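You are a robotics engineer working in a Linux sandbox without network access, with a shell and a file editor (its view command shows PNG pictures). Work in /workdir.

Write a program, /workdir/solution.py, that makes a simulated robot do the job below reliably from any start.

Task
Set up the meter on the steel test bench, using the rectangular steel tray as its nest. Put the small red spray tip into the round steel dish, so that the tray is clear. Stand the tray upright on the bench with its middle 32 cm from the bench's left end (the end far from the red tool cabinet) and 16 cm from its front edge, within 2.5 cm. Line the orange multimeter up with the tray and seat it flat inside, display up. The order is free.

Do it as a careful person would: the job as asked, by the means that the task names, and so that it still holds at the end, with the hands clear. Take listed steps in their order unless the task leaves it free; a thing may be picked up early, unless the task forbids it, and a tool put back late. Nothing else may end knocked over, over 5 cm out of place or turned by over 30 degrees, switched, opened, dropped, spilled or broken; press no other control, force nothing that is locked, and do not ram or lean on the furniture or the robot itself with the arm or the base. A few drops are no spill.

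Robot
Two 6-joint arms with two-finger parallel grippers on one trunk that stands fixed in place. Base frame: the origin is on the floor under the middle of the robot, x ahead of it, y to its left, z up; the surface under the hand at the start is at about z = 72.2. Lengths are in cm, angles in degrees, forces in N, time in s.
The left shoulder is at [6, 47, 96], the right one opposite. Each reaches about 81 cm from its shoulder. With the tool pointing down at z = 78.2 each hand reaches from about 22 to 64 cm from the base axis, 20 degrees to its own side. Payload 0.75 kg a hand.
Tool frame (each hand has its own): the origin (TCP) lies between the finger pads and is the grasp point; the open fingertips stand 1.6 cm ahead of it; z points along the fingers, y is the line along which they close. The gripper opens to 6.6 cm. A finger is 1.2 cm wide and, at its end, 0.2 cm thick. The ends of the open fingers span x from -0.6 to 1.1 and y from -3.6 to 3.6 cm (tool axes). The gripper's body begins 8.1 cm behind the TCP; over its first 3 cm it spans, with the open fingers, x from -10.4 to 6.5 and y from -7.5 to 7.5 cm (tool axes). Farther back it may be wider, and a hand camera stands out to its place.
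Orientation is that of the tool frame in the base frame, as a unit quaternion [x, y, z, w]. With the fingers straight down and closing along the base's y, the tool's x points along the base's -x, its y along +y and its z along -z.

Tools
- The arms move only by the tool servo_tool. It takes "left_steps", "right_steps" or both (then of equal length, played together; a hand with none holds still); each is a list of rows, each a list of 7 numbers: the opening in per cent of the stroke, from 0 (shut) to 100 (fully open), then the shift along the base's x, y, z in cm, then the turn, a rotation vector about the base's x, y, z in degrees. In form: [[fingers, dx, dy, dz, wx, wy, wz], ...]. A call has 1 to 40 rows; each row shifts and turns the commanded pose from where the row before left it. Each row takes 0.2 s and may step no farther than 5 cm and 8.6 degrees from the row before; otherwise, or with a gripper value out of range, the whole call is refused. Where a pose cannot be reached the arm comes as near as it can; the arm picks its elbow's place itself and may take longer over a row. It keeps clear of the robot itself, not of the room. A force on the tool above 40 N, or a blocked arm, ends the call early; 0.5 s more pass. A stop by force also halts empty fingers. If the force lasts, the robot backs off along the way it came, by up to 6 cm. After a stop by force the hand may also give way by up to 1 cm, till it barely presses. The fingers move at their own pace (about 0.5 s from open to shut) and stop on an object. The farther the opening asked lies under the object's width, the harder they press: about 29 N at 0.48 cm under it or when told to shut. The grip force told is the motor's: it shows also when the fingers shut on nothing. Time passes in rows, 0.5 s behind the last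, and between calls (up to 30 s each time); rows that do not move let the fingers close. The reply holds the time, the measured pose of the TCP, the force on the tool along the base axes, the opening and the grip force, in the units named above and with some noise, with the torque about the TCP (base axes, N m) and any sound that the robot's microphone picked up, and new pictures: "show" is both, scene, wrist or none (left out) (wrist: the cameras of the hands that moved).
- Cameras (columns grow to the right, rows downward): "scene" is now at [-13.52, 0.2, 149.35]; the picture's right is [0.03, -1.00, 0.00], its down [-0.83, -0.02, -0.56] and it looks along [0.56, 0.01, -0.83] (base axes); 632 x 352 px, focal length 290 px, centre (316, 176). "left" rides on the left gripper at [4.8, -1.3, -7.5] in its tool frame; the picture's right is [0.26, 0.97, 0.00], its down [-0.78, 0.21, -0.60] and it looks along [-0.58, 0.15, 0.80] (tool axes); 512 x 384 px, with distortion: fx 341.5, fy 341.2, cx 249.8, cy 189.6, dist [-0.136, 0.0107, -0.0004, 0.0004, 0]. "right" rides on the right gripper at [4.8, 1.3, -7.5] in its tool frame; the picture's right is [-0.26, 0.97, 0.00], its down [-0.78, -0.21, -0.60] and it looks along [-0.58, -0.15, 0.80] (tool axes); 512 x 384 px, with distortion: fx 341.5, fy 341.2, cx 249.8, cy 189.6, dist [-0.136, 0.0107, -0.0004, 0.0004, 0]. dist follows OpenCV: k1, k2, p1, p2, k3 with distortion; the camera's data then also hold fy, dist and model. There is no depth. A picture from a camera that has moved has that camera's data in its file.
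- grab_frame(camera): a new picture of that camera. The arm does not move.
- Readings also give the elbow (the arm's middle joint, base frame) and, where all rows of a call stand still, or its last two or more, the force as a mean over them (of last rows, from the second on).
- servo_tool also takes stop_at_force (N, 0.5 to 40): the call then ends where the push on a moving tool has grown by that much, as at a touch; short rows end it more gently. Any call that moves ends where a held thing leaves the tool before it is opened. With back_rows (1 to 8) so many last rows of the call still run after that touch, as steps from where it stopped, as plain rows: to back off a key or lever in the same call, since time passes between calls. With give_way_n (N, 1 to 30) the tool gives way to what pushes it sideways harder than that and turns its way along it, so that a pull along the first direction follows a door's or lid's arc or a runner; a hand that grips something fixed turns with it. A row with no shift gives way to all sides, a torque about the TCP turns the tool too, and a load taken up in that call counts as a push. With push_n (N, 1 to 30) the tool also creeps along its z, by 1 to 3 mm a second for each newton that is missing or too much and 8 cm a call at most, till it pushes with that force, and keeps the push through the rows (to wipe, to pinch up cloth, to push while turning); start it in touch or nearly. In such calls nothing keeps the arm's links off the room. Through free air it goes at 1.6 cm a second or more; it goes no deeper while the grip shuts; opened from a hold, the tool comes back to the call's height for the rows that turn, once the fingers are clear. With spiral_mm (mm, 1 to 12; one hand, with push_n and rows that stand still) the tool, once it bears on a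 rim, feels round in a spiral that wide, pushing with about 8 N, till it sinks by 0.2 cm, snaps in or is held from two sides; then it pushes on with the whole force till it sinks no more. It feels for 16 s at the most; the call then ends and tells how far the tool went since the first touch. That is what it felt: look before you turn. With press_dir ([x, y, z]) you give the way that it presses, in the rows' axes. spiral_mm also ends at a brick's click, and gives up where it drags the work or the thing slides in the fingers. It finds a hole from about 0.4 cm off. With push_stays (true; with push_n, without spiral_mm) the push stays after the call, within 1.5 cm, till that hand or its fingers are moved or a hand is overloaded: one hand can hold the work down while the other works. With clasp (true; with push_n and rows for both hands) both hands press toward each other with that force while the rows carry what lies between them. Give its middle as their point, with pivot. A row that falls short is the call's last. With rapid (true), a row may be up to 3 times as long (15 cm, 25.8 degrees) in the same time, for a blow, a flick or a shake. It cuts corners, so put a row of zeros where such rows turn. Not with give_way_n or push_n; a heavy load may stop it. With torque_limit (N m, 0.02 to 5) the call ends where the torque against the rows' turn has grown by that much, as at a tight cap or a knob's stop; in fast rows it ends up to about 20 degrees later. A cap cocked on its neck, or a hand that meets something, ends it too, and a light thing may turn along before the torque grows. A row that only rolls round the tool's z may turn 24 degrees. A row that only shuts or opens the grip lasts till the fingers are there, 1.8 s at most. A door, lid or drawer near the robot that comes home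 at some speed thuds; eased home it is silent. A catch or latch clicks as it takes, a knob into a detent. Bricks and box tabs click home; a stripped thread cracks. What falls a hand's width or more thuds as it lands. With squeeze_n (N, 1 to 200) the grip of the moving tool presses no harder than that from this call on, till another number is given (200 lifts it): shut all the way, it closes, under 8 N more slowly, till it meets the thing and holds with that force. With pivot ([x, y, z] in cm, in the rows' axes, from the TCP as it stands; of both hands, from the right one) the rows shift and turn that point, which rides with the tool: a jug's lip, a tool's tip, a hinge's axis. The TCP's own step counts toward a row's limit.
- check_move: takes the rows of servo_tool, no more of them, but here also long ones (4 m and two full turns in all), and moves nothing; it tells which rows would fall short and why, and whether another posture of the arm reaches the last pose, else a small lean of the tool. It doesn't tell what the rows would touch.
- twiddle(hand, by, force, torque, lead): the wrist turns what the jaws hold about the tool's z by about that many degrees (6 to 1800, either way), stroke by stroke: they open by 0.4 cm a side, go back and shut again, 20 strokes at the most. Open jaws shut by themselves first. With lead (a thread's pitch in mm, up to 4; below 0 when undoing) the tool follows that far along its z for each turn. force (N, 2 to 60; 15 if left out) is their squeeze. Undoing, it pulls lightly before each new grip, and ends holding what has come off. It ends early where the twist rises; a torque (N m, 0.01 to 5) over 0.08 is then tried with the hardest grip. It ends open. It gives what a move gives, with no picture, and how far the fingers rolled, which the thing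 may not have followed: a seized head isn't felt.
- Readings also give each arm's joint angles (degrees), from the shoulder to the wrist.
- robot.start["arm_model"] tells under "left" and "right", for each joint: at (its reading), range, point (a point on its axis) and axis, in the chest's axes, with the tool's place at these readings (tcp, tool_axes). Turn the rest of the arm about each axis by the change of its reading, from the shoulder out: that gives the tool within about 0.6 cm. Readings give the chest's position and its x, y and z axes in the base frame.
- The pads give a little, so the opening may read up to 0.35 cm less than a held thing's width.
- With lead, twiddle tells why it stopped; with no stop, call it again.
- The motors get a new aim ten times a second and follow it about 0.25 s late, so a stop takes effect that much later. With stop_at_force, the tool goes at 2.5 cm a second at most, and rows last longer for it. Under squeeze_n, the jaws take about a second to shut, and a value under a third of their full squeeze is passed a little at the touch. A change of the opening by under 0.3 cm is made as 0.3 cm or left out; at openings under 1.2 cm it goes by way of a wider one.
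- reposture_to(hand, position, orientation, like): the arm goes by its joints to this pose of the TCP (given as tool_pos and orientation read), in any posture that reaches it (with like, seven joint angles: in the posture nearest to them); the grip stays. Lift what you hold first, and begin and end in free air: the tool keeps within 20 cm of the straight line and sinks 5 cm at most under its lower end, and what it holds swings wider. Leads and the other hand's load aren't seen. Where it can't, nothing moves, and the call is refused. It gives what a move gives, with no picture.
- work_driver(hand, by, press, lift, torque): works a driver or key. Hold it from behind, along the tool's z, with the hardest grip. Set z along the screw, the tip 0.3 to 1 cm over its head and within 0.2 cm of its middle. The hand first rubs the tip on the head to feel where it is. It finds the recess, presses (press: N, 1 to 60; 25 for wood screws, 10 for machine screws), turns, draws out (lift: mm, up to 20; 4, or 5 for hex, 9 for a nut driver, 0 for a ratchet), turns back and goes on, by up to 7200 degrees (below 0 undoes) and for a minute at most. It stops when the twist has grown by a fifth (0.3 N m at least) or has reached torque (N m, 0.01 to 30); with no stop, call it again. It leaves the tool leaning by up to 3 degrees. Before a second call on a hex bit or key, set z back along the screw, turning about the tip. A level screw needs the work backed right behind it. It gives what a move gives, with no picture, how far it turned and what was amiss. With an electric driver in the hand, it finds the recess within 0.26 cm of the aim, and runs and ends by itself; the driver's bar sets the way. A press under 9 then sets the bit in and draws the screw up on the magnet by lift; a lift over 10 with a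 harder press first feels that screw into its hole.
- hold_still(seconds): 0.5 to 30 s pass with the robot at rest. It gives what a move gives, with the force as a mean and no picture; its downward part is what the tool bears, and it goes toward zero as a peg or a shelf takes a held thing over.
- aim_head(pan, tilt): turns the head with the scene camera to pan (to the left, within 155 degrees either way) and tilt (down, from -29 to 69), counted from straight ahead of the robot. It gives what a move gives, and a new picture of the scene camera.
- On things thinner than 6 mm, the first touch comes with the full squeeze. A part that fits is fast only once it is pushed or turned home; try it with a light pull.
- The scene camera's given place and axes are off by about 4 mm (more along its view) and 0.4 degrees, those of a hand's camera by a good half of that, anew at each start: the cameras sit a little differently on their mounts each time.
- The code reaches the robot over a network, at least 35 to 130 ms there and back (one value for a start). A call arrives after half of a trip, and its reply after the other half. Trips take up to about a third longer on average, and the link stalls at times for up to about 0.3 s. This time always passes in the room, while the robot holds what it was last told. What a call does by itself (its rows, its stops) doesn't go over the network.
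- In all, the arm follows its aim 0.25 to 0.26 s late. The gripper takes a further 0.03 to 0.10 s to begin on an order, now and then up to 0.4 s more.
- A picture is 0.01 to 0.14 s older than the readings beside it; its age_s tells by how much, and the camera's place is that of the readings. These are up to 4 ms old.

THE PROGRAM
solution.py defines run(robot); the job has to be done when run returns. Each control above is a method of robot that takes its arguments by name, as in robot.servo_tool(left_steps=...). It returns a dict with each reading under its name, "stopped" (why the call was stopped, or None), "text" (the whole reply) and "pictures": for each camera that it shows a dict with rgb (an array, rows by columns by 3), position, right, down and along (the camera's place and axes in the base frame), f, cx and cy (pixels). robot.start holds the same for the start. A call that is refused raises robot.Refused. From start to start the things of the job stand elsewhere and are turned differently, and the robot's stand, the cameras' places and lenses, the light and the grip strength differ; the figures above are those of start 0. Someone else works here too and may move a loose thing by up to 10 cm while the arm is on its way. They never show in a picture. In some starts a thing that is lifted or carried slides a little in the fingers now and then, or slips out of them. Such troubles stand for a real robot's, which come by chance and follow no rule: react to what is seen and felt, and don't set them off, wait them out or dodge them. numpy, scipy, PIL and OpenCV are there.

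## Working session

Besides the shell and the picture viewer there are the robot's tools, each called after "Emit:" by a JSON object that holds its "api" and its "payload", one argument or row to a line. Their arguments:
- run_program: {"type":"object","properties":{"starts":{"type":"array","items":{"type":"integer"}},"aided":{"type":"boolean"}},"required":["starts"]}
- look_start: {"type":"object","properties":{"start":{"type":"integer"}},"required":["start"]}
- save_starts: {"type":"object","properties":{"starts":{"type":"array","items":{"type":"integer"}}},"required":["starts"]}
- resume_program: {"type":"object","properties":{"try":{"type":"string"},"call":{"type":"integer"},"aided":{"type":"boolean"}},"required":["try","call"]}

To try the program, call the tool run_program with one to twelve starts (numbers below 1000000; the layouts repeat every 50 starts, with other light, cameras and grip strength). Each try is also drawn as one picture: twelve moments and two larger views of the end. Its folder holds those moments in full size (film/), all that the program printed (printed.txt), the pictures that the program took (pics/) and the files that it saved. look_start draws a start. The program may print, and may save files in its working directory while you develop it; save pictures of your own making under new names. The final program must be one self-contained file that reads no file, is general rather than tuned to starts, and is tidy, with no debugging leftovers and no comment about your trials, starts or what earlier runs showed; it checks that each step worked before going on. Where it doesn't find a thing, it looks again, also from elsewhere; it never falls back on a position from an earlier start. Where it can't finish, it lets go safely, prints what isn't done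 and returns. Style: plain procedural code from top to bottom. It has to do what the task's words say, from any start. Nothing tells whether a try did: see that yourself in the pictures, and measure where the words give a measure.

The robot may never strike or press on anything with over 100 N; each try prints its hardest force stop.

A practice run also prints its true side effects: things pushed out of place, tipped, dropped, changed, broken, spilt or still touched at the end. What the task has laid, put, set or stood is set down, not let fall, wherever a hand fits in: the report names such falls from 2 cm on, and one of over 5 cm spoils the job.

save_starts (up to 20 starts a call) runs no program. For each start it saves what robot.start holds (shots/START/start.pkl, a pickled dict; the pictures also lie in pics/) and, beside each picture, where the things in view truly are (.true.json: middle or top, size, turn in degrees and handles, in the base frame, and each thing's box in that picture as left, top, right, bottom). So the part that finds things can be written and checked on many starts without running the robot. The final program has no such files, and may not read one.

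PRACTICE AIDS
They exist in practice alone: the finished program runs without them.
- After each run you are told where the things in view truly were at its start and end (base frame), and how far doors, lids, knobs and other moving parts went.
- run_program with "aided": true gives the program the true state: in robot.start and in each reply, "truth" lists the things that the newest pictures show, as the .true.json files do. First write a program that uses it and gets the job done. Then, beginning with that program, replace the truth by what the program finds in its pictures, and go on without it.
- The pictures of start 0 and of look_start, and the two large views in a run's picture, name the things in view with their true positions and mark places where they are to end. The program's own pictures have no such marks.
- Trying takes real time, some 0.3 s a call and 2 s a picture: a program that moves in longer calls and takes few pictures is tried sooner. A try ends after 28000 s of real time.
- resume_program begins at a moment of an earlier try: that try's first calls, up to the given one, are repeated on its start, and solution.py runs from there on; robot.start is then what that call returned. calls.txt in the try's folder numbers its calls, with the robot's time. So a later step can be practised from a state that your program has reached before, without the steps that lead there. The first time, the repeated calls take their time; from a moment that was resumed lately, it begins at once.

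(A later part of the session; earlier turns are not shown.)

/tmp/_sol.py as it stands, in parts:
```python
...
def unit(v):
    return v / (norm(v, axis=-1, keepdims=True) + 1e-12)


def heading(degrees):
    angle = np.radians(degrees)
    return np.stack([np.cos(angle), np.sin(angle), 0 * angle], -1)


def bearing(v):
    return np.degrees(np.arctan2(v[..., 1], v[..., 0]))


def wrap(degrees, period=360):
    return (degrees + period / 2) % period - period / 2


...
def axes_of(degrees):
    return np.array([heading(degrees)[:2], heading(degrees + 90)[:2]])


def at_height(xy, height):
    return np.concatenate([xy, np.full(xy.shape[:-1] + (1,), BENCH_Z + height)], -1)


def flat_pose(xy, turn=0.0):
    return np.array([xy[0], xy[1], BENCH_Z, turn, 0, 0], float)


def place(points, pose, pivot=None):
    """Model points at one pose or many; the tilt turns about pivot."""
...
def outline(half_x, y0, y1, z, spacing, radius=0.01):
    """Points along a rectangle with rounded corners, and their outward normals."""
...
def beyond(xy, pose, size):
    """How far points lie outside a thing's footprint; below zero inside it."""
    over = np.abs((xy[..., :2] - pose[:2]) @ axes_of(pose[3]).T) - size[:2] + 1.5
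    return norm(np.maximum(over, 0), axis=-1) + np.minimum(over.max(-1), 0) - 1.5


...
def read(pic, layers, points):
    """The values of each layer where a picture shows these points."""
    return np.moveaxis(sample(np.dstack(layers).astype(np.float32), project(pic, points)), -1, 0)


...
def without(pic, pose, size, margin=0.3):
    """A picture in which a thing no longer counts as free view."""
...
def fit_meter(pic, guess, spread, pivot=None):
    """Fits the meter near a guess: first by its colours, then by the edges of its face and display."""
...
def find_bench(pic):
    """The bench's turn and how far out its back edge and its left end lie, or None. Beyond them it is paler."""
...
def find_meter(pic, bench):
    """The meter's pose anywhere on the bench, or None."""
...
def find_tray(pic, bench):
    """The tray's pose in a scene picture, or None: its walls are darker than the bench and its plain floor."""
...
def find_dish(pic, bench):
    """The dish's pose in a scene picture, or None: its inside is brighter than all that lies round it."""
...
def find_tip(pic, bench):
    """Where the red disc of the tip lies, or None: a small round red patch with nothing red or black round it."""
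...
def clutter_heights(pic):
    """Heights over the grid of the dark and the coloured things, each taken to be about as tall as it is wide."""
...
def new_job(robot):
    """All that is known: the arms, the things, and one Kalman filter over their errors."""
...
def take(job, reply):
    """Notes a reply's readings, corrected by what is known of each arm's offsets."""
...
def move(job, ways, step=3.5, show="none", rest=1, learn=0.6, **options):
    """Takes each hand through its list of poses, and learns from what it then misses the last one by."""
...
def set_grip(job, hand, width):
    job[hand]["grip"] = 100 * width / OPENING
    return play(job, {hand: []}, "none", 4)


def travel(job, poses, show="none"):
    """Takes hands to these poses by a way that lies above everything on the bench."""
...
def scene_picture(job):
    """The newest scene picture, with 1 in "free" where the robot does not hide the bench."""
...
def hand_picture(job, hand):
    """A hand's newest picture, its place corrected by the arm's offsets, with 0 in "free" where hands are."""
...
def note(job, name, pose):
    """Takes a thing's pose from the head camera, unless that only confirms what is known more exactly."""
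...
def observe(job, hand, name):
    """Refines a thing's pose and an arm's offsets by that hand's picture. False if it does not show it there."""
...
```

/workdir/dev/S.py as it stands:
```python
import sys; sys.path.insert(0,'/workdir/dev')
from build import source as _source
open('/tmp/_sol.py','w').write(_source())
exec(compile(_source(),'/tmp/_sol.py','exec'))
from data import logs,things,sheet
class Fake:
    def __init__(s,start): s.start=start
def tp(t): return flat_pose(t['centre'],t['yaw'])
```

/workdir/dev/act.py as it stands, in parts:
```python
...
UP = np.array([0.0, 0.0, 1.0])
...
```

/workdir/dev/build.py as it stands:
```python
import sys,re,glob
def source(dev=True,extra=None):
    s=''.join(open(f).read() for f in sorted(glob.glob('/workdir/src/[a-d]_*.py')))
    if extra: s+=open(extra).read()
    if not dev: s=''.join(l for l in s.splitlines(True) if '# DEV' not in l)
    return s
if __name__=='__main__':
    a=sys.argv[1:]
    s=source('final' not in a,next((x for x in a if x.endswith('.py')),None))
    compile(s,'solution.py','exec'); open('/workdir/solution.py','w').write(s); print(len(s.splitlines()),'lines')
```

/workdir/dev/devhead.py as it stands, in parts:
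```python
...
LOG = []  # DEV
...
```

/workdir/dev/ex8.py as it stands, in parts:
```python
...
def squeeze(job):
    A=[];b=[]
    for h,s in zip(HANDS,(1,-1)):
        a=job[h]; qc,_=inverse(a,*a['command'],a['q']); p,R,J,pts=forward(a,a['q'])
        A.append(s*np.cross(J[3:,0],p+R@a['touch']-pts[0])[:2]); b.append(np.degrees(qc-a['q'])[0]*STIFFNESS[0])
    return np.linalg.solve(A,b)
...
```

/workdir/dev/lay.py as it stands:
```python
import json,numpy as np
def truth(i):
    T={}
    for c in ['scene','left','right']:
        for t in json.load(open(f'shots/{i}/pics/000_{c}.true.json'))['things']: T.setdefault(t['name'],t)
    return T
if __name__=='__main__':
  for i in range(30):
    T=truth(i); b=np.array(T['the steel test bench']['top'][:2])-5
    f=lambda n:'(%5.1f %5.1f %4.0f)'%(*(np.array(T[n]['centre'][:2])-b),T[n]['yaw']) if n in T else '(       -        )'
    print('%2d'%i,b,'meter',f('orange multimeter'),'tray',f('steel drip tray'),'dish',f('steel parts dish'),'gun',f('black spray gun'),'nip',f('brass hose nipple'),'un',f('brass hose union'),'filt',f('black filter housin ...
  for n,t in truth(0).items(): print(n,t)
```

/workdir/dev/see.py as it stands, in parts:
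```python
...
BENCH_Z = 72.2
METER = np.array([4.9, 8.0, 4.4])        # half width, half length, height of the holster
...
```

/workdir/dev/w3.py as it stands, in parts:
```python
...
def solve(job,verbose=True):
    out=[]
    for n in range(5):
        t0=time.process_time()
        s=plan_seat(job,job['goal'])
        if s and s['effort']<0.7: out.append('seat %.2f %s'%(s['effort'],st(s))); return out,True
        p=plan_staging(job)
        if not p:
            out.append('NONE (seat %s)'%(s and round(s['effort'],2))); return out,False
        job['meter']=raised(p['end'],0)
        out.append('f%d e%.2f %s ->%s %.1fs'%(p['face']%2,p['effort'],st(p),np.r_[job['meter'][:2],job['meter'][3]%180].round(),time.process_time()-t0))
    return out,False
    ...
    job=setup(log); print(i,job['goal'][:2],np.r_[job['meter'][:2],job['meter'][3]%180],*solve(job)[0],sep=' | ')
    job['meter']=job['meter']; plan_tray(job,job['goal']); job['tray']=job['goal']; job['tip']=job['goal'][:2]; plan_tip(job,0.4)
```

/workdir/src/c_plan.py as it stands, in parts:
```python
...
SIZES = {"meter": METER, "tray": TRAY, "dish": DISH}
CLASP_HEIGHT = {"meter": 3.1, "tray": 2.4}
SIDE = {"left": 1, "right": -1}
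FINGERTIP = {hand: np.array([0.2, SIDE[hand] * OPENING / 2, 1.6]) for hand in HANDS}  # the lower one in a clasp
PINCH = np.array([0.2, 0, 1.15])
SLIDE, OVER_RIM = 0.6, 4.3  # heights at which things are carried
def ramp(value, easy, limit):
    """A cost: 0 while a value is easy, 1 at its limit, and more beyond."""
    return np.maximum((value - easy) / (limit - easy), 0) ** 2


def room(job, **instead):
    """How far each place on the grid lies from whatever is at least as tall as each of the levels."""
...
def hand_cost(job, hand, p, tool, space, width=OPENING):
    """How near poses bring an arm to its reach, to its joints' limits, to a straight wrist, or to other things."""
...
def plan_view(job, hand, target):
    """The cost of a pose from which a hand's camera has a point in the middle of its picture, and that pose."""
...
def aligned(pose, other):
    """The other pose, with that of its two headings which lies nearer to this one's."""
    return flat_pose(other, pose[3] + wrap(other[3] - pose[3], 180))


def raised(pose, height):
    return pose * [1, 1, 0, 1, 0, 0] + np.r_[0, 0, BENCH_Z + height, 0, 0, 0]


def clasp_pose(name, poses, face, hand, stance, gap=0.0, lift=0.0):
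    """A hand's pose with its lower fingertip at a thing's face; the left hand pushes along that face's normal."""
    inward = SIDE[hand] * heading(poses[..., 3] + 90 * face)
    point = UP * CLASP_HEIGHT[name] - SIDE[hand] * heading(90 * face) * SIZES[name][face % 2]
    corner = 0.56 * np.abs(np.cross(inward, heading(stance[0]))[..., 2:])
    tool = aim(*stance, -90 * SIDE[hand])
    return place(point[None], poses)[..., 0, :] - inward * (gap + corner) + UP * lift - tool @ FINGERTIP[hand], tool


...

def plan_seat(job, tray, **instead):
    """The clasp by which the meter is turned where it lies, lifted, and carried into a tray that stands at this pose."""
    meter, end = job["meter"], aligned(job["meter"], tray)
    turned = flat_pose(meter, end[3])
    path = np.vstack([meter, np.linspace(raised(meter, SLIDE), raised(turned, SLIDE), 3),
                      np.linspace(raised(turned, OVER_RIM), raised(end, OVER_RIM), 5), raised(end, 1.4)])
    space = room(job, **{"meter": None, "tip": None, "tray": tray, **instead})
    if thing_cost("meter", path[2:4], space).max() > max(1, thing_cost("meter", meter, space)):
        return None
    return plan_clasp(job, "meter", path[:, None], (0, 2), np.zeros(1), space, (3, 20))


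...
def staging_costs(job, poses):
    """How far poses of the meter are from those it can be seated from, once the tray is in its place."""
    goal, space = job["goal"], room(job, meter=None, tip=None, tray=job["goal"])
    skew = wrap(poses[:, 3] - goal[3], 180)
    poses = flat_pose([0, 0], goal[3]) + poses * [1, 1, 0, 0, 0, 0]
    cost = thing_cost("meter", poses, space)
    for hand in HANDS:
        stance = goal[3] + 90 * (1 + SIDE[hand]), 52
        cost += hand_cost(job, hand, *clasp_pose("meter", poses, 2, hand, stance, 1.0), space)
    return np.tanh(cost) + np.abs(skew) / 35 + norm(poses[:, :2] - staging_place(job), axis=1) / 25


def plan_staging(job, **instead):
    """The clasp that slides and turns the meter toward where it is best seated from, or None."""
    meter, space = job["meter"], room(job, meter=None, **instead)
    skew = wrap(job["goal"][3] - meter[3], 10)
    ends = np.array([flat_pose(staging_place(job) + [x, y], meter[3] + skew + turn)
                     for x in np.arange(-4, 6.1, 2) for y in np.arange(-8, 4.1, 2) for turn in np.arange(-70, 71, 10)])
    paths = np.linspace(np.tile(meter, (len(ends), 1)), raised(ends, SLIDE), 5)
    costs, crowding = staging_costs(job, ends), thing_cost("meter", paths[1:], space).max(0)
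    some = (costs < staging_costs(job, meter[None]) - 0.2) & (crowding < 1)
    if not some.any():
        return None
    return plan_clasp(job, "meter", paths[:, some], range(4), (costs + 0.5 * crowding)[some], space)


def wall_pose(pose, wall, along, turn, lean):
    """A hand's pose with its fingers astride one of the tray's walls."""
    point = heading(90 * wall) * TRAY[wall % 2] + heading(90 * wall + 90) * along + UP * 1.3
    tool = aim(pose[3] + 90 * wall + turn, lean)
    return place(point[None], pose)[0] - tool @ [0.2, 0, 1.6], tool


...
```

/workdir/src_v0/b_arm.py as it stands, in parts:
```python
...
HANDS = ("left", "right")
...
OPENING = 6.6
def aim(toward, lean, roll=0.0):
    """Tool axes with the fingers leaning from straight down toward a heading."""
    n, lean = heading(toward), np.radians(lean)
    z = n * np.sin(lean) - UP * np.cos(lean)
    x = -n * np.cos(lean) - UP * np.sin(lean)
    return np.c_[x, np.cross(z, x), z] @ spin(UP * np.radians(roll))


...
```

```bash
cd /workdir; python3 - <<'EOF'
s=open('src/c_plan.py').read()
a=s.index('def clasp_pose'); b=s.index('def plan_seat')
s=s[:a]+'''def clasp_pose(name, poses, spot, hand, stance, gap=0.0, lift=0.0):
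    """A hand's pose with its lower fingertip at a thing's face. The spot is the heading, in the thing's axes, in which
    the left hand pushes, and how far off the middle; the stance is the hand's own heading and lean."""
    face, along = spot
    inward = SIDE[hand] * heading(poses[..., 3] + face)
    point = UP * CLASP_HEIGHT[name] - SIDE[hand] * heading(face) * SIZES[name] + along * heading(face + 90)
    corner = 0.56 * np.abs(np.cross(inward, heading(stance[0]))[..., 2:])
    tool = aim(*stance, -90 * SIDE[hand])
    return place(point[None], poses)[..., 0, :] - inward * (gap + corner) + UP * lift - tool @ FINGERTIP[hand], tool


def plan_clasp(job, name, paths, spots, costs, space, end_skew=(20, 50)):
    """The best of many paths [waypoint, path, pose] for a thing held between both hands, with the spot they take
    and the stance that each keeps on the way. None if none can be done."""
    best = {"cost": np.inf}
    for spot in spots:
        efforts, stances = [], {}
        for hand in HANDS:
            inward = paths[..., 3] + spot[0] + 90 * (1 - SIDE[hand])
            leans = (52, 38) if spot[0] % 180 else (52,)
            options = np.array([(inward[0, 0] + skew, lean) for skew in range(-40, 41, 5) for lean in leans])
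            values = []
            for stance in options:
                skew = np.abs(wrap(stance[0] - inward))
                value = np.maximum(ramp(skew.max(0), 15, 50), ramp(skew[-1], *end_skew))
                value += hand_cost(job, hand, *clasp_pose(name, paths[0, 0], spot, hand, stance, 1.0), space) / 2
                some = value < 1.5
                if some.any():
                    value[some] += hand_cost(job, hand, *clasp_pose(name, paths[:, some], spot, hand, stance), space).max(0) / 2
                values.append(value)
            efforts.append(np.min(values, axis=0))
            stances[hand] = options[np.argmin(values, axis=0)]
        effort = np.max(efforts, axis=0)
        total = np.where(effort < 1.5, costs + 0.3 * (np.sum(efforts, axis=0) + effort ** 2) + 0.12 * abs(spot[1]), np.inf)
        k = total.argmin()
        if total[k] < best["cost"]:
            best = {"name": name, "spot": spot, "end": paths[-1, k], "cost": total[k], "effort": effort[k],
                    **{hand: stances[hand][k] for hand in HANDS}}
    return best if "name" in best else None


'''+s[b:]
s=s.replace('path[:, None], (0, 2), np.zeros(1)','path[:, None], [(0, 0), (180, 0)], np.zeros(1)')
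s=s.replace('poses, 2, hand, stance, 1.0','poses, (180, 0), hand, stance, 1.0')
s=s.replace('''    return plan_clasp(job, "meter", paths[:, some], range(4), (costs + 0.5 * crowding)[some], space)
''','''    spots = [(face, side * (2.3 if face % 180 else 4.5)) for face in range(0, 360, 90) for side in (0, -1, 1)
             if heading(meter[3] + face)[1] < 0]
    return plan_clasp(job, "meter", paths[:, some], spots, (costs + 0.5 * crowding)[some], space)
''')
a=s.index('def wall_pose')
s=s[:a]+'''def wall_pose(pose, wall, along, turn, lean, back=0.0):
    """A hand's pose with its fingers astride one of the tray's walls, or drawn back from there."""
    point = heading(wall) * TRAY + heading(wall + 90) * along + UP * 1.3
    tool = aim(pose[3] + wall + turn, lean)
    return place(point[None], pose)[0] - tool @ [0.2, 0, 1.6 + back], tool


def plan_tray(job, end):
    """The hand and the grip on a wall by which the tray is best taken to this pose, or None."""
    grips = [(wall, along, turn, lean) for wall in range(0, 360, 90) for along in (0, -3, 3) for turn in (-90, 90)
             for lean in (0, 15, 30)]
    poses = [[wall_pose(pose, *grip) for grip in grips] for pose in np.linspace(job["tray"], end, 3)]
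    places, tools = (np.array([[pose[k] for pose in row] for row in poses]) for k in (0, 1))
    awkward = np.array([0.002 * (wall % 180) + 0.04 * abs(along) + 0.005 * lean for wall, along, _, lean in grips])
    start, way = room(job, tray=None), room(job, tray=None, tip=None)
    costs = np.array([np.maximum(hand_cost(job, hand, places[0], tools[0], start, 4),
                                 hand_cost(job, hand, places, tools, way, 4).max(0)) + awkward for hand in HANDS])
    hand, k = np.unravel_index(costs.argmin(), costs.shape)
    print("   plan_tray", HANDS[hand], grips[k], costs.min())  # DEV
    return (HANDS[hand], grips[k]) if costs.min() < 2 else None


def pinch_pose(spot, toward, lean, back=0.0):
    """A hand's pose with its fingertips at the disc of a tip that lies on this spot, or drawn back from there."""
    tool = aim(toward, lean)
    return spot + 0.75 * UP - tool @ (PINCH + UP * back), tool


def plan_pinch(job, hand, spots, width, best_lean, space):
    """The cost, the spot, the heading and the lean of the best pinch at one of these spots."""
    toward = bearing(spots[0] - job[hand]["points"][1])
    options = [(spot, toward + turn, lean) for spot in spots for turn in range(-105, 106, 15) for lean in range(0, 46, 9)]
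    costs = hand_cost(job, hand, *map(np.array, zip(*[pinch_pose(*option) for option in options])), space, width)
    costs += [0.05 * norm(spot - spots[0]) + 0.002 * abs(turned - toward) + 0.003 * lean + ramp(abs(lean - best_lean), 0, 45)
              for spot, turned, lean in options]
    return costs.min(), options[costs.argmin()]


def plan_drop(job, hand, best_lean):
    spots = at_height(job["dish"][:2], FLOOR) + np.vstack([np.zeros(3), 2 * heading(np.arange(0, 360, 45))])
    return plan_pinch(job, hand, spots, 4.0, best_lean, room(job, tip=None))


def plan_tip(job, spot):
    """The hand, the opening and the pinch by which the tip is best picked up for the dish, or None."""
    plans, space = [], room(job, tip=None)
    for hand in HANDS:
        reach, drop = plan_drop(job, hand, 15)
        for width in (5.4, 4.0):
            cost, pinch = plan_pinch(job, hand, [spot], width, drop[2], space)
            plans.append((reach + cost + 0.2 * (5.4 - width), hand, width, pinch))
    best = min(plans, key=lambda plan: plan[0])
    print("   plan_tip", best, plan_drop(job, best[1], best[3][2]))  # DEV
    return best[1:] if best[0] < 5 else None
'''
open('src/c_plan.py','w').write(s)
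s=open('dev/w3.py').read()
s=s.replace("'f%d e","'f%s e").replace("p['face']%2","(p['spot'][0]%180,p['spot'][1])").replace("plan_tray(job,job['goal'])","plan_tray(job,aligned(job['tray'],job['goal']))").replace("plan_tip(job,0.4)","plan_tip(job,at_height(job['tip'],0.4))")
open('dev/w3.py','w').write(s)
EOF
python3 dev/w3.py | sed 's/np.float64//g; s/np.int64//g; s/\(\.[0-9][0-9]\)[0-9]*/\1/g'
```

```text
0 | [32. 10.] | [27.4 -6.4  5. ] | f(90, 0.0) e0.37 -105/52 80/52 ->[ 33. -11. 140.] 1.3s | f(0, 0.0) e1.29 -80/52 115/52 ->[31. -9. 90.] 0.6s | seat 0.15 -95/52 95/52
   plan_tray left (0, 0, 90, 0) 0.0
   plan_tip ((0.81), 'left', 5.4, (array([32. , 10. , 72.6]), (-54.91), 9)) ((0.71), (array([53.3,  2.8, 72.6]), (-43.06), 27))
1 | [47.  5.] | [ 38. -13.  77.] | seat 0.42 -88/52 87/52
   plan_tray left (180, 0, -90, 15) 0.13
   plan_tip ((1.88), 'left', 5.4, (array([47. ,  5. , 72.6]), (-75.68), 27)) ((1.52), (array([67.1, 14. , 72.6]), (-28.36), 36))
2 | [32. 10.] | [28.1 -8.9 38. ] | NONE (seat None)
   plan_tray left (0, 0, 90, 0) 0.0
   plan_tip ((1.49), 'left', 5.4, (array([32. , 10. , 72.6]), (-54.90), 9)) ((1.39), (array([59.8,  7. , 72.6]), (-36.62), 27))
3 | [37. 10.] | [ 38.1 -18.4 153. ] | f(90, 0.0) e0.76 -82/52 98/38 ->[ 33. -11.  40.] 1.2s | f(0, 0.0) e0.68 -105/52 80/52 ->[31. -9. 90.] 0.7s | seat 0.15 -95/52 90/52
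   plan_tray left (180, 0, -90, 0) 0.0
   plan_tip ((2.59), 'left', 5.4, (array([37. , 10. , 72.6]), (-95.01), 27)) ((2.20), (array([64.5,  7. , 72.6]), (-19.34), 36))
4 | [37.  5.] | [ 31.6 -19.6 150. ] | f(90, 0.0) e0.56 -95/52 75/38 ->[ 33. -16. 140.] 0.7s | f(0, 4.5) e1.22 -80/52 115/52 ->[ 31. -14.  90.] 0.6s | seat 0.17 -95/52 90/52
   plan_tray left (180, 0, -90, 0) 0.0
   plan_tip ((1.11), 'right', 5.4, (array([37. ,  5. , 72.6]), (74.19), 27)) ((0.90), (array([57.3, -6. , 72.6]), (38.62), 27))
6 | [32.  5.] | [ 31.6 -20.8 144. ] | f(90, 0.0) e0.89 -96/52 84/38 ->[ 33. -16. 140.] 0.5s | f(0, 4.5) e1.23 -80/52 115/52 ->[ 31. -14.  90.] 0.6s | seat 0.17 -95/52 90/52
   plan_tray left (180, 0, -90, 0) 0.0
   plan_tip ((2.64), 'left', 5.4, (array([32. ,  5. , 72.6]), (-103.23), 27)) ((2.25), (array([60.6,  2. , 72.6]), (-39.49), 36))
7 | [37. 15.] | [30.4 -3.6 16. ] | f(90, 2.3) e0.85 -44/52 136/38 ->[37. -8. 80.] 1.0s | seat 0.08 -90/52 90/52
   plan_tray left (0, 0, 90, 0) 0.0
   plan_tip ((1.84), 'left', 5.4, (array([37. , 15. , 72.6]), (-105.93), 27)) ((1.42), (array([64.8, 12. , 72.6]), (-30.78), 36))
9 | [42.  5.] | [ 33.7 -18.1 127. ] | seat 0.66 -93/52 97/52
   plan_tray left (180, 0, -90, 0) 0.0
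   plan_tip ((1.13), 'left', 5.4, (array([42. ,  5. , 72.6]), (-64.38), 18)) ((0.97), (array([62.6, 14. , 72.6]), (-30.23), 27))
13 | [37. 10.] | [ 31.  -12.3  78. ] | seat 0.07 -92/52 93/52
   plan_tray left (180, 0, -90, 0) 0.0
   plan_tip ((1.05), 'left', 5.4, (array([37. , 10. , 72.6]), (-95.04), 27)) ((0.80), (array([56.3,  4.3, 72.6]), (-40.32), 27))
17 | [32.  5.] | [ 28.2 -13.2   4. ] | f(90, 0.0) e0.26 -106/52 79/38 ->[ 33. -14. 140.] 1.3s | f(0, 0.0) e1.50 -80/52 115/52 ->[ 31. -14.  90.] 0.6s | seat 0.17 -95/52 90/52
   plan_tray left (180, 0, -90, 0) 0.01
   plan_tip ((0.15), 'left', 5.4, (array([32. ,  5. , 72.6]), (-58.22), 9)) ((0.11), (array([52. , 11.5, 72.6]), (-37.64), 18))
19 | [37.  5.] | [ 32.7 -17.3  16. ] | f(90, 0.0) e0.83 -44/38 136/38 ->[ 37. -14.  80.] 0.9s | seat 0.16 -90/52 90/52
   plan_tray left (180, 0, -90, 0) 0.0
   plan_tip ((1.99), 'left', 5.4, (array([37. ,  5. , 72.6]), (-98.55), 27)) ((1.60), (array([57.5,  0.8, 72.6]), (-56.88), 36))
20 | [37.  5.] | [30.7 -9.9 92. ] | f(0, 0.0) e0.00 -103/52 92/52 ->[ 31. -14.  90.] 0.3s | seat 0.17 -95/52 90/52
   plan_tray left (180, 0, -90, 0) 0.0
   plan_tip ((1.59), 'right', 5.4, (array([37. ,  5. , 72.6]), (74.18), 27)) ((1.23), (array([56.1, -2.6, 72.6]), (26.54), 36))
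22 | [37. 15.] | [31.6 -9.9 47. ] | seat 0.62 -98/52 82/52
   plan_tray left (0, 0, 90, 0) 0.0
   plan_tip ((1.45), 'left', 5.4, (array([37. , 15. , 72.6]), (-45.90), 9)) ((1.35), (array([62.7, 12. , 72.6]), (-16.68), 27))
26 | [37.  5.] | [ 33.2 -18.1   3. ] | f(90, 0.0) e0.67 -52/38 128/38 ->[ 37. -16.  70.] 1.3s | seat 0.25 -90/52 90/52
   plan_tray left (180, 0, -90, 0) 0.0
   plan_tip ((0.76), 'right', 5.4, (array([37. ,  5. , 72.6]), (74.18), 27)) ((0.55), (array([57. , -8.5, 72.6]), (22.03), 27))
```

```bash
cd /workdir; sed -i 's/spots = at_height(job\["dish"\]\[:2\], FLOOR) + /spots = at_height(job["dish"][:2], FLOOR + 0.8) + /' src/c_plan.py
python3 dev/w3.py | grep plan_tip | sed 's/np.float64//g; s/np.int64//g; s/\(\.[0-9][0-9]\)[0-9]*/\1/g'
cat > src/d_job.py <<'EOF'


# ---------------------------------------------------------------- looking

PARKED = {"left": (np.array([30.0, 44, 105]), aim(0, 0)), "right": (np.array([28.0, -40, 107]), aim(0, 0))}
HEAD_VIEWS = ((0, 56), (14, 62), (-16, 62), (0, 46))
SQUEEZE, METER_WEIGHT = 11.0, 4.4


def park(job):
    away = {hand: PARKED[hand] for hand in HANDS if norm(job[hand]["p"] - PARKED[hand][0]) > 3}
    for hand in away:
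        job[hand]["grip"] = 100.0
    return not away or travel(job, away)


def look_at(job, hands, xy, height):
    return travel(job, {hand: plan_view(job, hand, at_height(xy[:2], height))[1] for hand in hands}, "wrist")


def nearer_hand(job, xy):
    return min(HANDS, key=lambda hand: plan_view(job, hand, at_height(xy[:2], 0))[0])


def on_tray(job):
    """Whether any part of the meter lies over the tray."""
    points = place(outline(METER[0], -METER[1], METER[1], 0, 1.0, 1.5)[0], job["meter"])
    return job["tray"] is not None and beyond(points, job["tray"], TRAY).min() < -1.0


def seated(job):
    meter, tray = job["meter"], job["tray"]
    corners = place(outline(METER[0], -METER[1], METER[1], 0, 1.0, 1.5)[0], meter)
    return beyond(corners, tray, TRAY).max() < 0.5 and corners[:, 2].max() < BENCH_Z + FLOOR + 1.6


def tip_in_dish(job):
    return job["tip"] is not None and norm(job["tip"] - job["dish"][:2]) < DISH[0] - 1


def tray_off(job):
    return norm(job["tray"][:2] - job["goal"][:2])


def see_tip(job, hand):
    """Notes where a hand's newest picture shows the tip. False if it shows none."""
    tip = find_tip(without(hand_picture(job, hand), job["meter"], METER), job["bench"])
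    job["tip"] = job["tip"] if tip is None else tip
    return tip is not None


def see_meter(job, hands):
    """Notes the meter's pose, with its height and tilt, from these hands' newest pictures. False if they do not show it."""
    pics = [hand_picture(job, hand) for hand in hands]
    fits = [fit_meter(pic, job["meter"], np.array([1, 1, 1, 4, 6, 6.0])) for pic in pics]
    for fit in fits: print("   see_meter", fit["pose"], fit["view"], fit["found"], np.sqrt(np.diag(fit["doubt"])))  # DEV
    fits = [fit for fit in fits if fit["view"] > 0.2 and fit["found"] > 0.7]
    if fits:
        weights = [np.linalg.inv(fit["doubt"] + np.diag(np.square([0.15, 0.15, 0.15, 0.7, 0.7, 0.7]))) for fit in fits]
        job["meter"] = np.linalg.solve(sum(weights), sum(weight @ fit["pose"] for weight, fit in zip(weights, fits)))
    return bool(fits)


def read_scene(job):
    """Notes all that the newest scene picture shows, and gives the names of what it does not."""
    pic = scene_picture(job)
    bench = job["bench"] = job["bench"] or find_bench(pic)
    if bench is None:
        return ["bench"]
    goal = np.array([bench["back"] - BENCH_DEPTH + FROM_FRONT, bench["left"] - FROM_LEFT]) @ axes_of(bench["turn"])
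    job["goal"] = flat_pose(goal, bench["turn"] + 90)
    meter = find_meter(pic, bench)
    if meter is None:
        return ["meter"]
    note(job, "meter", meter)
    pic = without(pic, meter, METER)
    seen = {"tray": find_tray(pic, bench), "dish": find_dish(pic, bench), "tip": find_tip(pic, bench)}
    if seen["tray"] is not None:
        note(job, "tray", seen["tray"])
    job.update({name: seen[name] for name in ("dish", "tip") if seen[name] is not None})
    for name, size in SIZES.items():
        pic = pic if job[name] is None else without(pic, job[name], size, 1.2)
    if job["tip"] is not None:
        pic = without(pic, flat_pose(job["tip"]), np.array([1.5, 1.5, 3]), 1)
    job["clutter"] = clutter_heights(pic)
    return [name for name in seen if seen[name] is None]


def survey(job):
    """Finds all things anew with the hands out of the way. Gives the names of those that could not be found."""
    park(job)
    missing = None
    for pan, tilt in HEAD_VIEWS:
        take(job, job["robot"].aim_head(pan=pan, tilt=tilt))
        unseen = read_scene(job)
        missing = unseen if missing in (None, ["bench"], ["meter"]) else [name for name in missing if name in unseen]
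        if missing in (["bench"], ["meter"]) or "dish" in missing:
            continue
        if tip_in_dish(job) and "tip" in missing:
            missing.remove("tip")
        if on_tray(job) or "tray" in missing:
            missing = [name for name in missing if name != "tray"] + ([] if inspect_tray(job) else ["tray"])
        if missing == ["tip"] and search_tip(job):
            missing = []
        if not missing:
            break
        park(job)
    return missing


def inspect_tray(job):
    """Looks closely for the tray round the meter and where it last stood, and at how the meter lies in it."""
    for guess in (job["tray"], job["meter"]):
        if guess is not None:
            note(job, "tray", raised(guess, 0))
            look_at(job, ["left"], guess, 3)
            if observe(job, "left", "tray"):
                return not on_tray(job) or see_meter(job, ["left"])
    job["tray"] = None
    return False


def search_tip(job):
    """Looks for the tip with the hands' cameras: where it was last, and round the dish, the tray and the meter."""
    for xy in (job["tip"], job["dish"], job["tray"], job["meter"]):
        if xy is not None:
            hand = nearer_hand(job, xy)
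            look_at(job, [hand], xy, 0)
            if see_tip(job, hand):
                return True
            park(job)
    return False


# ---------------------------------------------------------------- one hand: the tray and the tip

def withdraw(job, hand, width, show="none"):
    """Opens a hand and draws it back along its fingers."""
    arm = job[hand]
    set_grip(job, hand, width)
    return move(job, {hand: [(arm["p"] - 6 * arm["R"][:, 2], arm["R"])]}, step=2, show=show)


def move_tray(job, target):
    """Carries the tray to a pose by one of its walls, just clear of the bench."""
    grip = plan_tray(job, aligned(job["tray"], target))
    if grip is None:
        return False
    hand, grip = grip
    planned = job["tray"].copy()
    job[hand]["grip"] = 100 * 4 / OPENING
    if not (look_at(job, [hand], planned, 2) and observe(job, hand, "tray")
            and travel(job, {hand: wall_pose(job["tray"], *grip, 4)}, "wrist") and observe(job, hand, "tray")
            and norm(job["tray"][:2] - planned[:2]) < 2):
        return False
    start, end = job["tray"], aligned(job["tray"], target)
    done = (move(job, {hand: [wall_pose(start, *grip, 3), wall_pose(start, *grip)]}, step=1.2)
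            and set_grip(job, hand, 0)
            and move(job, {hand: [wall_pose(raised(pose, SLIDE), *grip) for pose in (start, end)]}, step=1.2)
            and move(job, {hand: [wall_pose(end, *grip)]}, step=0.4))
    print("   tray width", job[hand]["width"])  # DEV
    withdraw(job, hand, 3.5)
    return done


def tip_spot(job):
    inside = beyond(job["tip"], job["tray"], TRAY) < 0
    return at_height(job["tip"], FLOOR if inside else 0)


def pick_tip(job):
    """Pinches the tip by its disc and lifts it. Gives the hand that holds it and its heading and lean, or None."""
    plan = plan_tip(job, tip_spot(job))
    if plan is None:
        return None
    hand, width, (planned, toward, lean) = plan
    job[hand]["grip"] = 100 * width / OPENING
    if not look_at(job, [hand], planned, 1):
        return None
    observe(job, hand, "tray")
    for back in (6, 3):
        if not see_tip(job, hand) or norm(job["tip"] - planned[:2]) > 2:
            return None
        pose = pinch_pose(tip_spot(job), toward, lean, back)
        if not (travel(job, {hand: pose}, "wrist") if back > 4 else move(job, {hand: [pose]}, step=1.5, show="wrist")):
            return None
    if (see_tip(job, hand) and norm(job["tip"] - planned[:2]) < 2
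            and move(job, {hand: [pinch_pose(tip_spot(job), toward, lean, back) for back in (2, 0)]}, step=0.8)
            and set_grip(job, hand, 0) and holds_tip(job, hand)
            and move(job, {hand: [pinch_pose(at_height(job["tip"], 4.6), toward, lean)]}, step=1.2, show="wrist")
            and holds_tip(job, hand)):
        return hand, toward, lean
    withdraw(job, hand, 4)
    return None


def holds_tip(job, hand):
    print("   tip width", job[hand]["width"])  # DEV
    return 0.6 < job[hand]["width"] < 3.4


def move_tip(job):
    """Takes the tip to the dish, just above the rims, and sets it down there."""
    held = pick_tip(job)
    if held is None:
        return False
    hand, picked_lean = held[0], held[2]
    spot, toward, lean = plan_drop(job, hand, picked_lean)[1]
    way = np.linspace(job["tip"], spot[:2], 20)
    height = 5.2 if beyond(way, job["meter"], METER).min() > 4 else 7
    before = spot[:2] - 10 * unit(spot[:2] - job["tip"])
    done = (move(job, {hand: [pinch_pose(at_height(before, height), toward, lean)]}, step=2, show="both") and holds_tip(job, hand)
            and move(job, {hand: [pinch_pose(at_height(spot[:2], height), toward, lean)]}, step=2, show="both") and holds_tip(job, hand)
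            and move(job, {hand: [pinch_pose(spot, toward, lean)]}, step=0.8))
    job["tip"] = None
    withdraw(job, hand, 4, "wrist")
    return done and see_tip(job, hand) and tip_in_dish(job)


# ---------------------------------------------------------------- both hands: the meter

def between_fingertips(job):
    """The pose of the line from the left lower fingertip to the right one, and its length."""
    left, right = (job[hand]["p"] + job[hand]["R"] @ FINGERTIP[hand] for hand in HANDS)
    return np.r_[(left + right) / 2, bearing(right - left), 0, 0], norm(right - left)


def mark_hold(job, hold):
    """Notes how the held thing lies between the fingertips."""
    line, hold["width"] = between_fingertips(job)
    hold["offset"] = (line - job[hold["name"]]) * [1, 1, 1, 1, 0, 0]


def clasp(job, hold):
    """Brings both lower fingertips against a thing, looking again on the way. False if it is not between them."""
    name, planned = hold["name"], job[hold["name"]].copy()

    def poses(gap, lift):
        return {hand: clasp_pose(name, job[name], hold["spot"], hand, hold[hand], gap, lift) for hand in HANDS}

    def go(gap, lift, **options):
        return move(job, {hand: [pose] for hand, pose in poses(gap, lift).items()}, **options)

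    def still_there(enough):
        return enough([observe(job, hand, name) for hand in HANDS]) and norm(job[name][:2] - planned[:2]) < 2

    for hand in HANDS:
        job[hand]["grip"], job[hand]["touch"] = 100.0, FINGERTIP[hand]
    if not (look_at(job, HANDS, planned, 3) and still_there(all) and travel(job, poses(3, 6), "wrist") and still_there(any)
            and go(1.5, 1.5, step=2, show="wrist") and still_there(any) and go(0.8, 0, step=1)):
        return False
    for hand in HANDS:
        job[hand]["push"] = SIDE[hand] * heading(job[name][3] + hold["spot"][0]) * SQUEEZE / 2
    expected = norm(np.subtract(*(p + tool @ FINGERTIP[hand] for hand, (p, tool) in poses(0, 0).items())))
    touched = go(0, 0, step=0.4, learn=0)
    mark_hold(job, hold)
    print("   clasp width %.2f expected %.2f" % (hold["width"], expected), hold["offset"])  # DEV
    return touched and abs(hold["width"] - expected) < 1.0


def carry(job, hold, end, show="none"):
    """Takes a clasped thing to a pose in short moves, keeping up the squeeze. False if the hold is lost."""
    name = hold["name"]
    start, end = raised(job[name], job[name][2] - BENCH_Z), end.copy()
    count = int(max(norm(end[:3] - start[:3]) / 3.5, abs(end[3] - start[3]) / 12)) + 1
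    for k, pose in enumerate(np.linspace(start, end, count + 1)[1:]):
        line, ways = pose + hold["offset"], {}
        for hand in HANDS:
            inward, tool = SIDE[hand] * heading(line[3]), aim(*hold[hand], -90 * SIDE[hand])
            job[hand]["push"] = inward * SQUEEZE + UP * METER_WEIGHT / 2 * (pose[2] > BENCH_Z + 0.1 or hold.get("up", False))
            ways[hand] = [(line[:3] - inward * hold["width"] / 2 - tool @ FINGERTIP[hand], tool)]
        moved = move(job, ways, step=0.7, learn=0.5, show=show if k == count - 1 else "none")
        line, width = between_fingertips(job)
        print("   carry", line - hold["offset"] - pose, "width %.2f" % width, dev_truth(job))  # DEV
        line[3] = pose[3] + hold["offset"][3] + wrap(line[3] - pose[3] - hold["offset"][3])
        job[name][:4] = (line - hold["offset"])[:4]
        if not moved or abs(width - hold["width"]) > 0.7:
            return False
        hold["width"] = width
    return True


def unclasp(job):
    """Eases the squeeze and takes both hands out and up."""
    outward = -heading(between_fingertips(job)[0][3])
    for hand in HANDS:
        job[hand]["push"], job[hand]["bias"] = np.zeros(3), np.zeros(6)
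    for out, up, step in ((0.8, 0.2, 0.5), (2.5, 6, 1.8)):
        move(job, {hand: [(job[hand]["p"] + SIDE[hand] * out * outward + up * UP, job[hand]["R"])] for hand in HANDS}, step=step, learn=0)


def slide(job, hold):
    """Slides and turns a thing on the bench between both hands, barely lifting it."""
    if hold is None:
        return False
    print("   slide", {k: v for k, v in hold.items()})  # DEV
    done = clasp(job, hold)
    if done:
        done = (carry(job, hold, raised(job[hold["name"]], SLIDE)) and carry(job, hold, raised(hold["end"], SLIDE), "both")
                and carry(job, hold, raised(hold["end"], 0)))
    unclasp(job)
    job[hold["name"]] = raised(job[hold["name"]], 0)
    return done


def check_hold(job, hold):
    """Looks at how the meter hangs between the hands. False if it is not seen or hangs askew."""
    if not see_meter(job, HANDS):
        return False
    mark_hold(job, hold)
    return norm(job["meter"][4:]) < 8


def line_up(job, hold):
    """Brings the held meter over the tray by what the hands' cameras show of both."""
    for _ in range(4):
        if not carry(job, hold, raised(aligned(job["meter"], job["tray"]), OVER_RIM), "both"):
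            return False
        if not (any([observe(job, hand, "tray") for hand in HANDS]) and check_hold(job, hold)):
            return False
        miss = job["meter"] - aligned(job["meter"], job["tray"])
        across, along = axes_of(job["tray"][3]) @ miss[:2]
        print("   line_up", across, along, miss)  # DEV
        if abs(across) < 0.6 and abs(along) < 0.3 and abs(miss[3]) < 2:
            break
    return True


def seat_meter(job, hold):
    """Turns the meter to the tray's heading, lifts it over the rim and lowers it in; failing that, puts it back."""
    if hold is None:
        return False
    print("   seat", {k: v for k, v in hold.items()})  # DEV
    done = clasp(job, hold)
    if done:
        start = job["meter"].copy()
        turned = flat_pose(start, aligned(start, job["tray"])[3])
        done = (carry(job, hold, raised(start, SLIDE)) and carry(job, hold, raised(turned, SLIDE))
                and carry(job, hold, raised(turned, OVER_RIM), "both") and check_hold(job, hold) and line_up(job, hold)
                and carry(job, hold, raised(aligned(job["meter"], job["tray"]), FLOOR - 0.1), "both"))
        if done:
            see_meter(job, HANDS)
        elif abs(between_fingertips(job)[1] - hold["width"]) < 0.7:
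            carry(job, hold, raised(turned, job["meter"][2] - BENCH_Z)) and carry(job, hold, turned)
    unclasp(job)
    return done


# ---------------------------------------------------------------- the job

def undone(job):
    checks = {"the tip is not in the dish": tip_in_dish(job), "the tray is not in its place": tray_off(job) < 1.8,
              "the meter is not seated in the tray": seated(job)}
    return [text for text, good in checks.items() if not good]


def next_step(job):
    """Does what is next to do, by how things now stand."""
    if on_tray(job):
        return False
    seat = plan_seat(job, job["goal"])
    if seat is None or seat["effort"] > 0.7:
        return slide(job, plan_staging(job))
    if tray_off(job) > 1.1 or abs(wrap(job["tray"][3] - job["goal"][3], 180)) > 8:
        return move_tray(job, job["goal"])
    if not tip_in_dish(job):
        return move_tip(job)
    return seat_meter(job, plan_seat(job, job["tray"]))


def dev_truth(job):  # DEV
    return [(t["name"][-5:], t["centre"], t["yaw"], t["tilt"]) for t in job["reply"].get("truth", []) if t["name"] in ("orange multimeter", "steel drip tray", "red spray tip", "steel parts dish")]  # DEV


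def run(robot):
    try: work(robot)  # DEV
    finally: pickle.dump(LOG, open("log.pkl", "wb"))  # DEV
def work(robot):  # DEV
    job = new_job(robot)
    for _ in range(9):
        missing = survey(job)
        print("== t", job["reply"]["time"], missing, {k: job[k] for k in ("goal", "meter", "tray", "dish", "tip")}, dev_truth(job))  # DEV
        left = ["the %s was not found" % name for name in missing] or undone(job)
        if missing or not left:
            break
        done = next_step(job)
        print("== done", done)  # DEV
    park(job)
    print("Not done: " + "; ".join(left) if left else "Done.")
EOF
python3 dev/build.py
```

```text
   plan_tip ((0.73), 'left', 5.4, (array([32. , 10. , 72.6]), (-54.91), 9)) ((0.63), (array([53.3,  2.8, 73.4]), (-43.06), 27))
   plan_tip ((1.60), 'left', 5.4, (array([47. ,  5. , 72.6]), (-75.68), 27)) ((1.24), (array([67.1, 14. , 73.4]), (-28.36), 36))
   plan_tip ((1.32), 'left', 5.4, (array([32. , 10. , 72.6]), (5.09), 27)) ((0.90), (array([59.8,  7. , 73.4]), (-36.62), 36))
   plan_tip ((2.23), 'left', 5.4, (array([37. , 10. , 72.6]), (-95.01), 27)) ((1.83), (array([64.5,  7. , 73.4]), (-19.34), 36))
   plan_tip ((0.92), 'right', 5.4, (array([37. ,  5. , 72.6]), (74.19), 27)) ((0.70), (array([57.3, -6. , 73.4]), (38.62), 27))
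   plan_tip ((2.23), 'left', 5.4, (array([32. ,  5. , 72.6]), (-103.23), 27)) ((1.84), (array([60.6,  2. , 73.4]), (-39.49), 36))
   plan_tip ((1.47), 'left', 5.4, (array([37. , 15. , 72.6]), (-105.93), 27)) ((1.05), (array([64.8, 12. , 73.4]), (-30.78), 36))
   plan_tip ((0.89), 'left', 5.4, (array([42. ,  5. , 72.6]), (-64.38), 18)) ((0.73), (array([62.6, 14. , 73.4]), (-30.23), 27))
   plan_tip ((0.97), 'left', 5.4, (array([37. , 10. , 72.6]), (-95.04), 27)) ((0.72), (array([56.3,  4.3, 73.4]), (-40.32), 27))
   plan_tip ((0.13), 'left', 5.4, (array([32. ,  5. , 72.6]), (-58.22), 9)) ((0.10), (array([52. , 11.5, 73.4]), (-37.64), 18))
   plan_tip ((1.71), 'left', 5.4, (array([37. ,  5. , 72.6]), (-98.55), 27)) ((1.32), (array([57.5,  0.8, 73.4]), (-56.88), 36))
   plan_tip ((1.23), 'right', 5.4, (array([37. ,  5. , 72.6]), (74.18), 27)) ((0.87), (array([56.1, -2.6, 73.4]), (26.54), 36))
   plan_tip ((1.21), 'left', 5.4, (array([37. , 15. , 72.6]), (-45.90), 9)) ((1.11), (array([62.7, 12. , 73.4]), (-31.68), 27))
   plan_tip ((0.59), 'right', 5.4, (array([37. ,  5. , 72.6]), (74.18), 27)) ((0.38), (array([57. , -8.5, 73.4]), (37.03), 27))
1265 lines
```

Emit:
{"api": "run_program", "payload": {
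  "starts": [13],
  "aided": true
}}

```text
start 13: the program ran to its end; ended at 138 s after 60 calls; force stops 8, the hardest at 43 N; side effects: none; picture: runs/015_start13/film.png
truly, at the start (base frame, cm): red spray tip middle [40.2, 22.0, 74.0], turned -90.0 degrees; parts dish top [56.3, 4.3, 73.6], turned 105.0 degrees; steel drip tray middle [40.2, 22.0, 73.9], turned -90.0 degrees; the steel test bench top [42.0, 15.0, 72.2], turned -90.0 degrees; orange multimeter middle [31.0, -12.3, 75.0], turned 78.0 degrees; drip tray top [40.2, 22.0, 72.6], turned -90.0 degrees; steel parts dish middle [56.3, 4.3, 74.3], turned 105.0 degrees; brass hose nipple middle [27.0, -36.2, 73.9], turned -50.0 degrees; black spray gun middle [53.5, -23.7, 73.8], turned -80.0 degrees; brass hose union middle [44.2, -39.4, 73.7], turned -110.0 degrees; black filter housing middle [70.2, -18.3, 76.6], turned -90.0 degrees
truly, at the end (base frame, cm): red spray tip middle [49.4, 17.5, 74.0], turned -91.0 degrees; parts dish top [56.6, 3.9, 73.6], turned 101.0 degrees; steel drip tray middle [49.4, 17.8, 73.9], turned -91.0 degrees; the steel test bench top [42.0, 15.0, 72.2], turned -90.0 degrees; orange multimeter middle [31.0, -12.3, 75.0], turned 78.0 degrees; drip tray top [49.4, 17.8, 72.6], turned -91.0 degrees; motor shaft middle [32.8, -59.4, 83.5], turned to 0.0 degrees (shut 0.0, open 360.0); brass hose nipple middle [27.0, -36.2, 73.9], turned -50.0 degrees; brass hose union middle [44.2, -39.4, 73.7], turned -110.0 degrees
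truly, parts that move: motor shaft turns from 0 (shut) to 360 (open) degrees: 0 at the start, 0 to 0 on the way, 0 at the end
tray': array([47.2 , 18.91, 72.2 , 88.25, -0.  ,  0.  ]), 'dish': array([57.07,  5.02, 72.2 , -2.01, -0.  , -0.  ]), 'tip': array([47.15, 18.91])} [('y tip', [47.1, 18.6, 74.0], -91.0, 0), (' tray', [47.1, 18.8, 73.9], -91.0, 0), ('meter', [31.0, -12.3, 75.0], 78.0, 0)]
   plan_tray left (0, 0, -90, 0) 0.0
   #48 ('l', array([0.22, 0.07, 0.07]), array([ 5., 59.,  1.]), 10)
   observe left tray [ 0.03  0.44 -0.09 -0.18 -0.73 -0.12] view 0.50 found 0.99 chi 0.7 [0.13 0.35 0.45 0.52 1.29 0.79]
   #49 ('l', array([0.06, 0.03, 0.05]), array([ 5., 52., 23.]), 7)
   observe left tray [ 0.05  0.02  0.01  1.24  0.09 -0.09] view 0.25 found 0.95 chi 3.4 [1.23 0.26 1.04 0.59 3.15 3.73]
Stopped: stopped in row 5 (left hand): the force on the tool passed its limit at 40 N (the readings are from after the stop); the commanded pose is now the measured one
   tray width 3.99
   #52 ('l', array([ 0.22, -0.13,  0.54]), array([ 5., 55., 23.]), 10)
== done False
   #53 ('l', array([-0.01,  0.04,  0.13]), array([ 5., 82.,  4.]), 14)
   meter [ 31.45 -11.9   72.2   78.46   0.     0.  ] 0.9230769230769231 1.0
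   tray [48.07 18.36 72.2  88.55 -0.   -0.  ] 0.5162788552304519
   dish [57.08  5.03] 0.5116104
   tip [48.5 18.5] 3.4582736
== t 122.4 [] {'goal': array([37. , 10.5, 72.2, 90. ,  0. ,  0. ]), 'meter': array([ 31.45, -11.9 ,  72.2 ,  78.5 ,   0.  ,   0.  ]), 'tray': array([48.07, 18.36, 72.2 , 88.55, -0.  , -0.  ]), 'dish': array([57.08,  5.03, 72.2 , -2.23, -0.  , -0.  ]), 'tip': array([48.33, 18.6 ])} [('y tip', [48.2, 18.1, 74.0], -91.0, 0), (' tray', [48.2, 18.3, 73.9], -91.0, 0), ('meter', [31.0, -12.3, 75.0], 78.0, 0)]
   plan_tray left (0, 0, -90, 0) 0.0
   #55 ('l', array([ 0.17, -0.1 ,  0.  ]), array([ 5., 59.,  1.]), 14)
   observe left tray [ 0.27  0.38 -0.08 -0.84 -0.5  -0.05] view 0.49 found 0.97 chi 0.9 [0.13 0.33 0.48 0.55 1.22 0.84]
   #56 ('l', array([-0.05, -0.18, -0.2 ]), array([ 5., 54., 22.]), 7)
   observe left tray [ 0.04 -0.09 -0.05  1.15  0.3   0.01] view 0.24 found 0.95 chi 3.0 [1.2  0.25 1.04 0.5  3.13 3.71]
Stopped: stopped in row 6 (left hand): the force on the tool passed its limit at 40 N (the readings are from after the stop); the commanded pose is now the measured one
   tray width 3.96
   #59 ('l', array([ 0.23, -0.16,  0.41]), array([ 5., 58., 23.]), 8)
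== done False
   #60 ('l', array([ 0.26, -0.13, -0.13]), array([ 5., 83.,  4.]), 12)
Not done: the tip is not in the dish; the tray is not in its place; the meter is not seated in the tray
```

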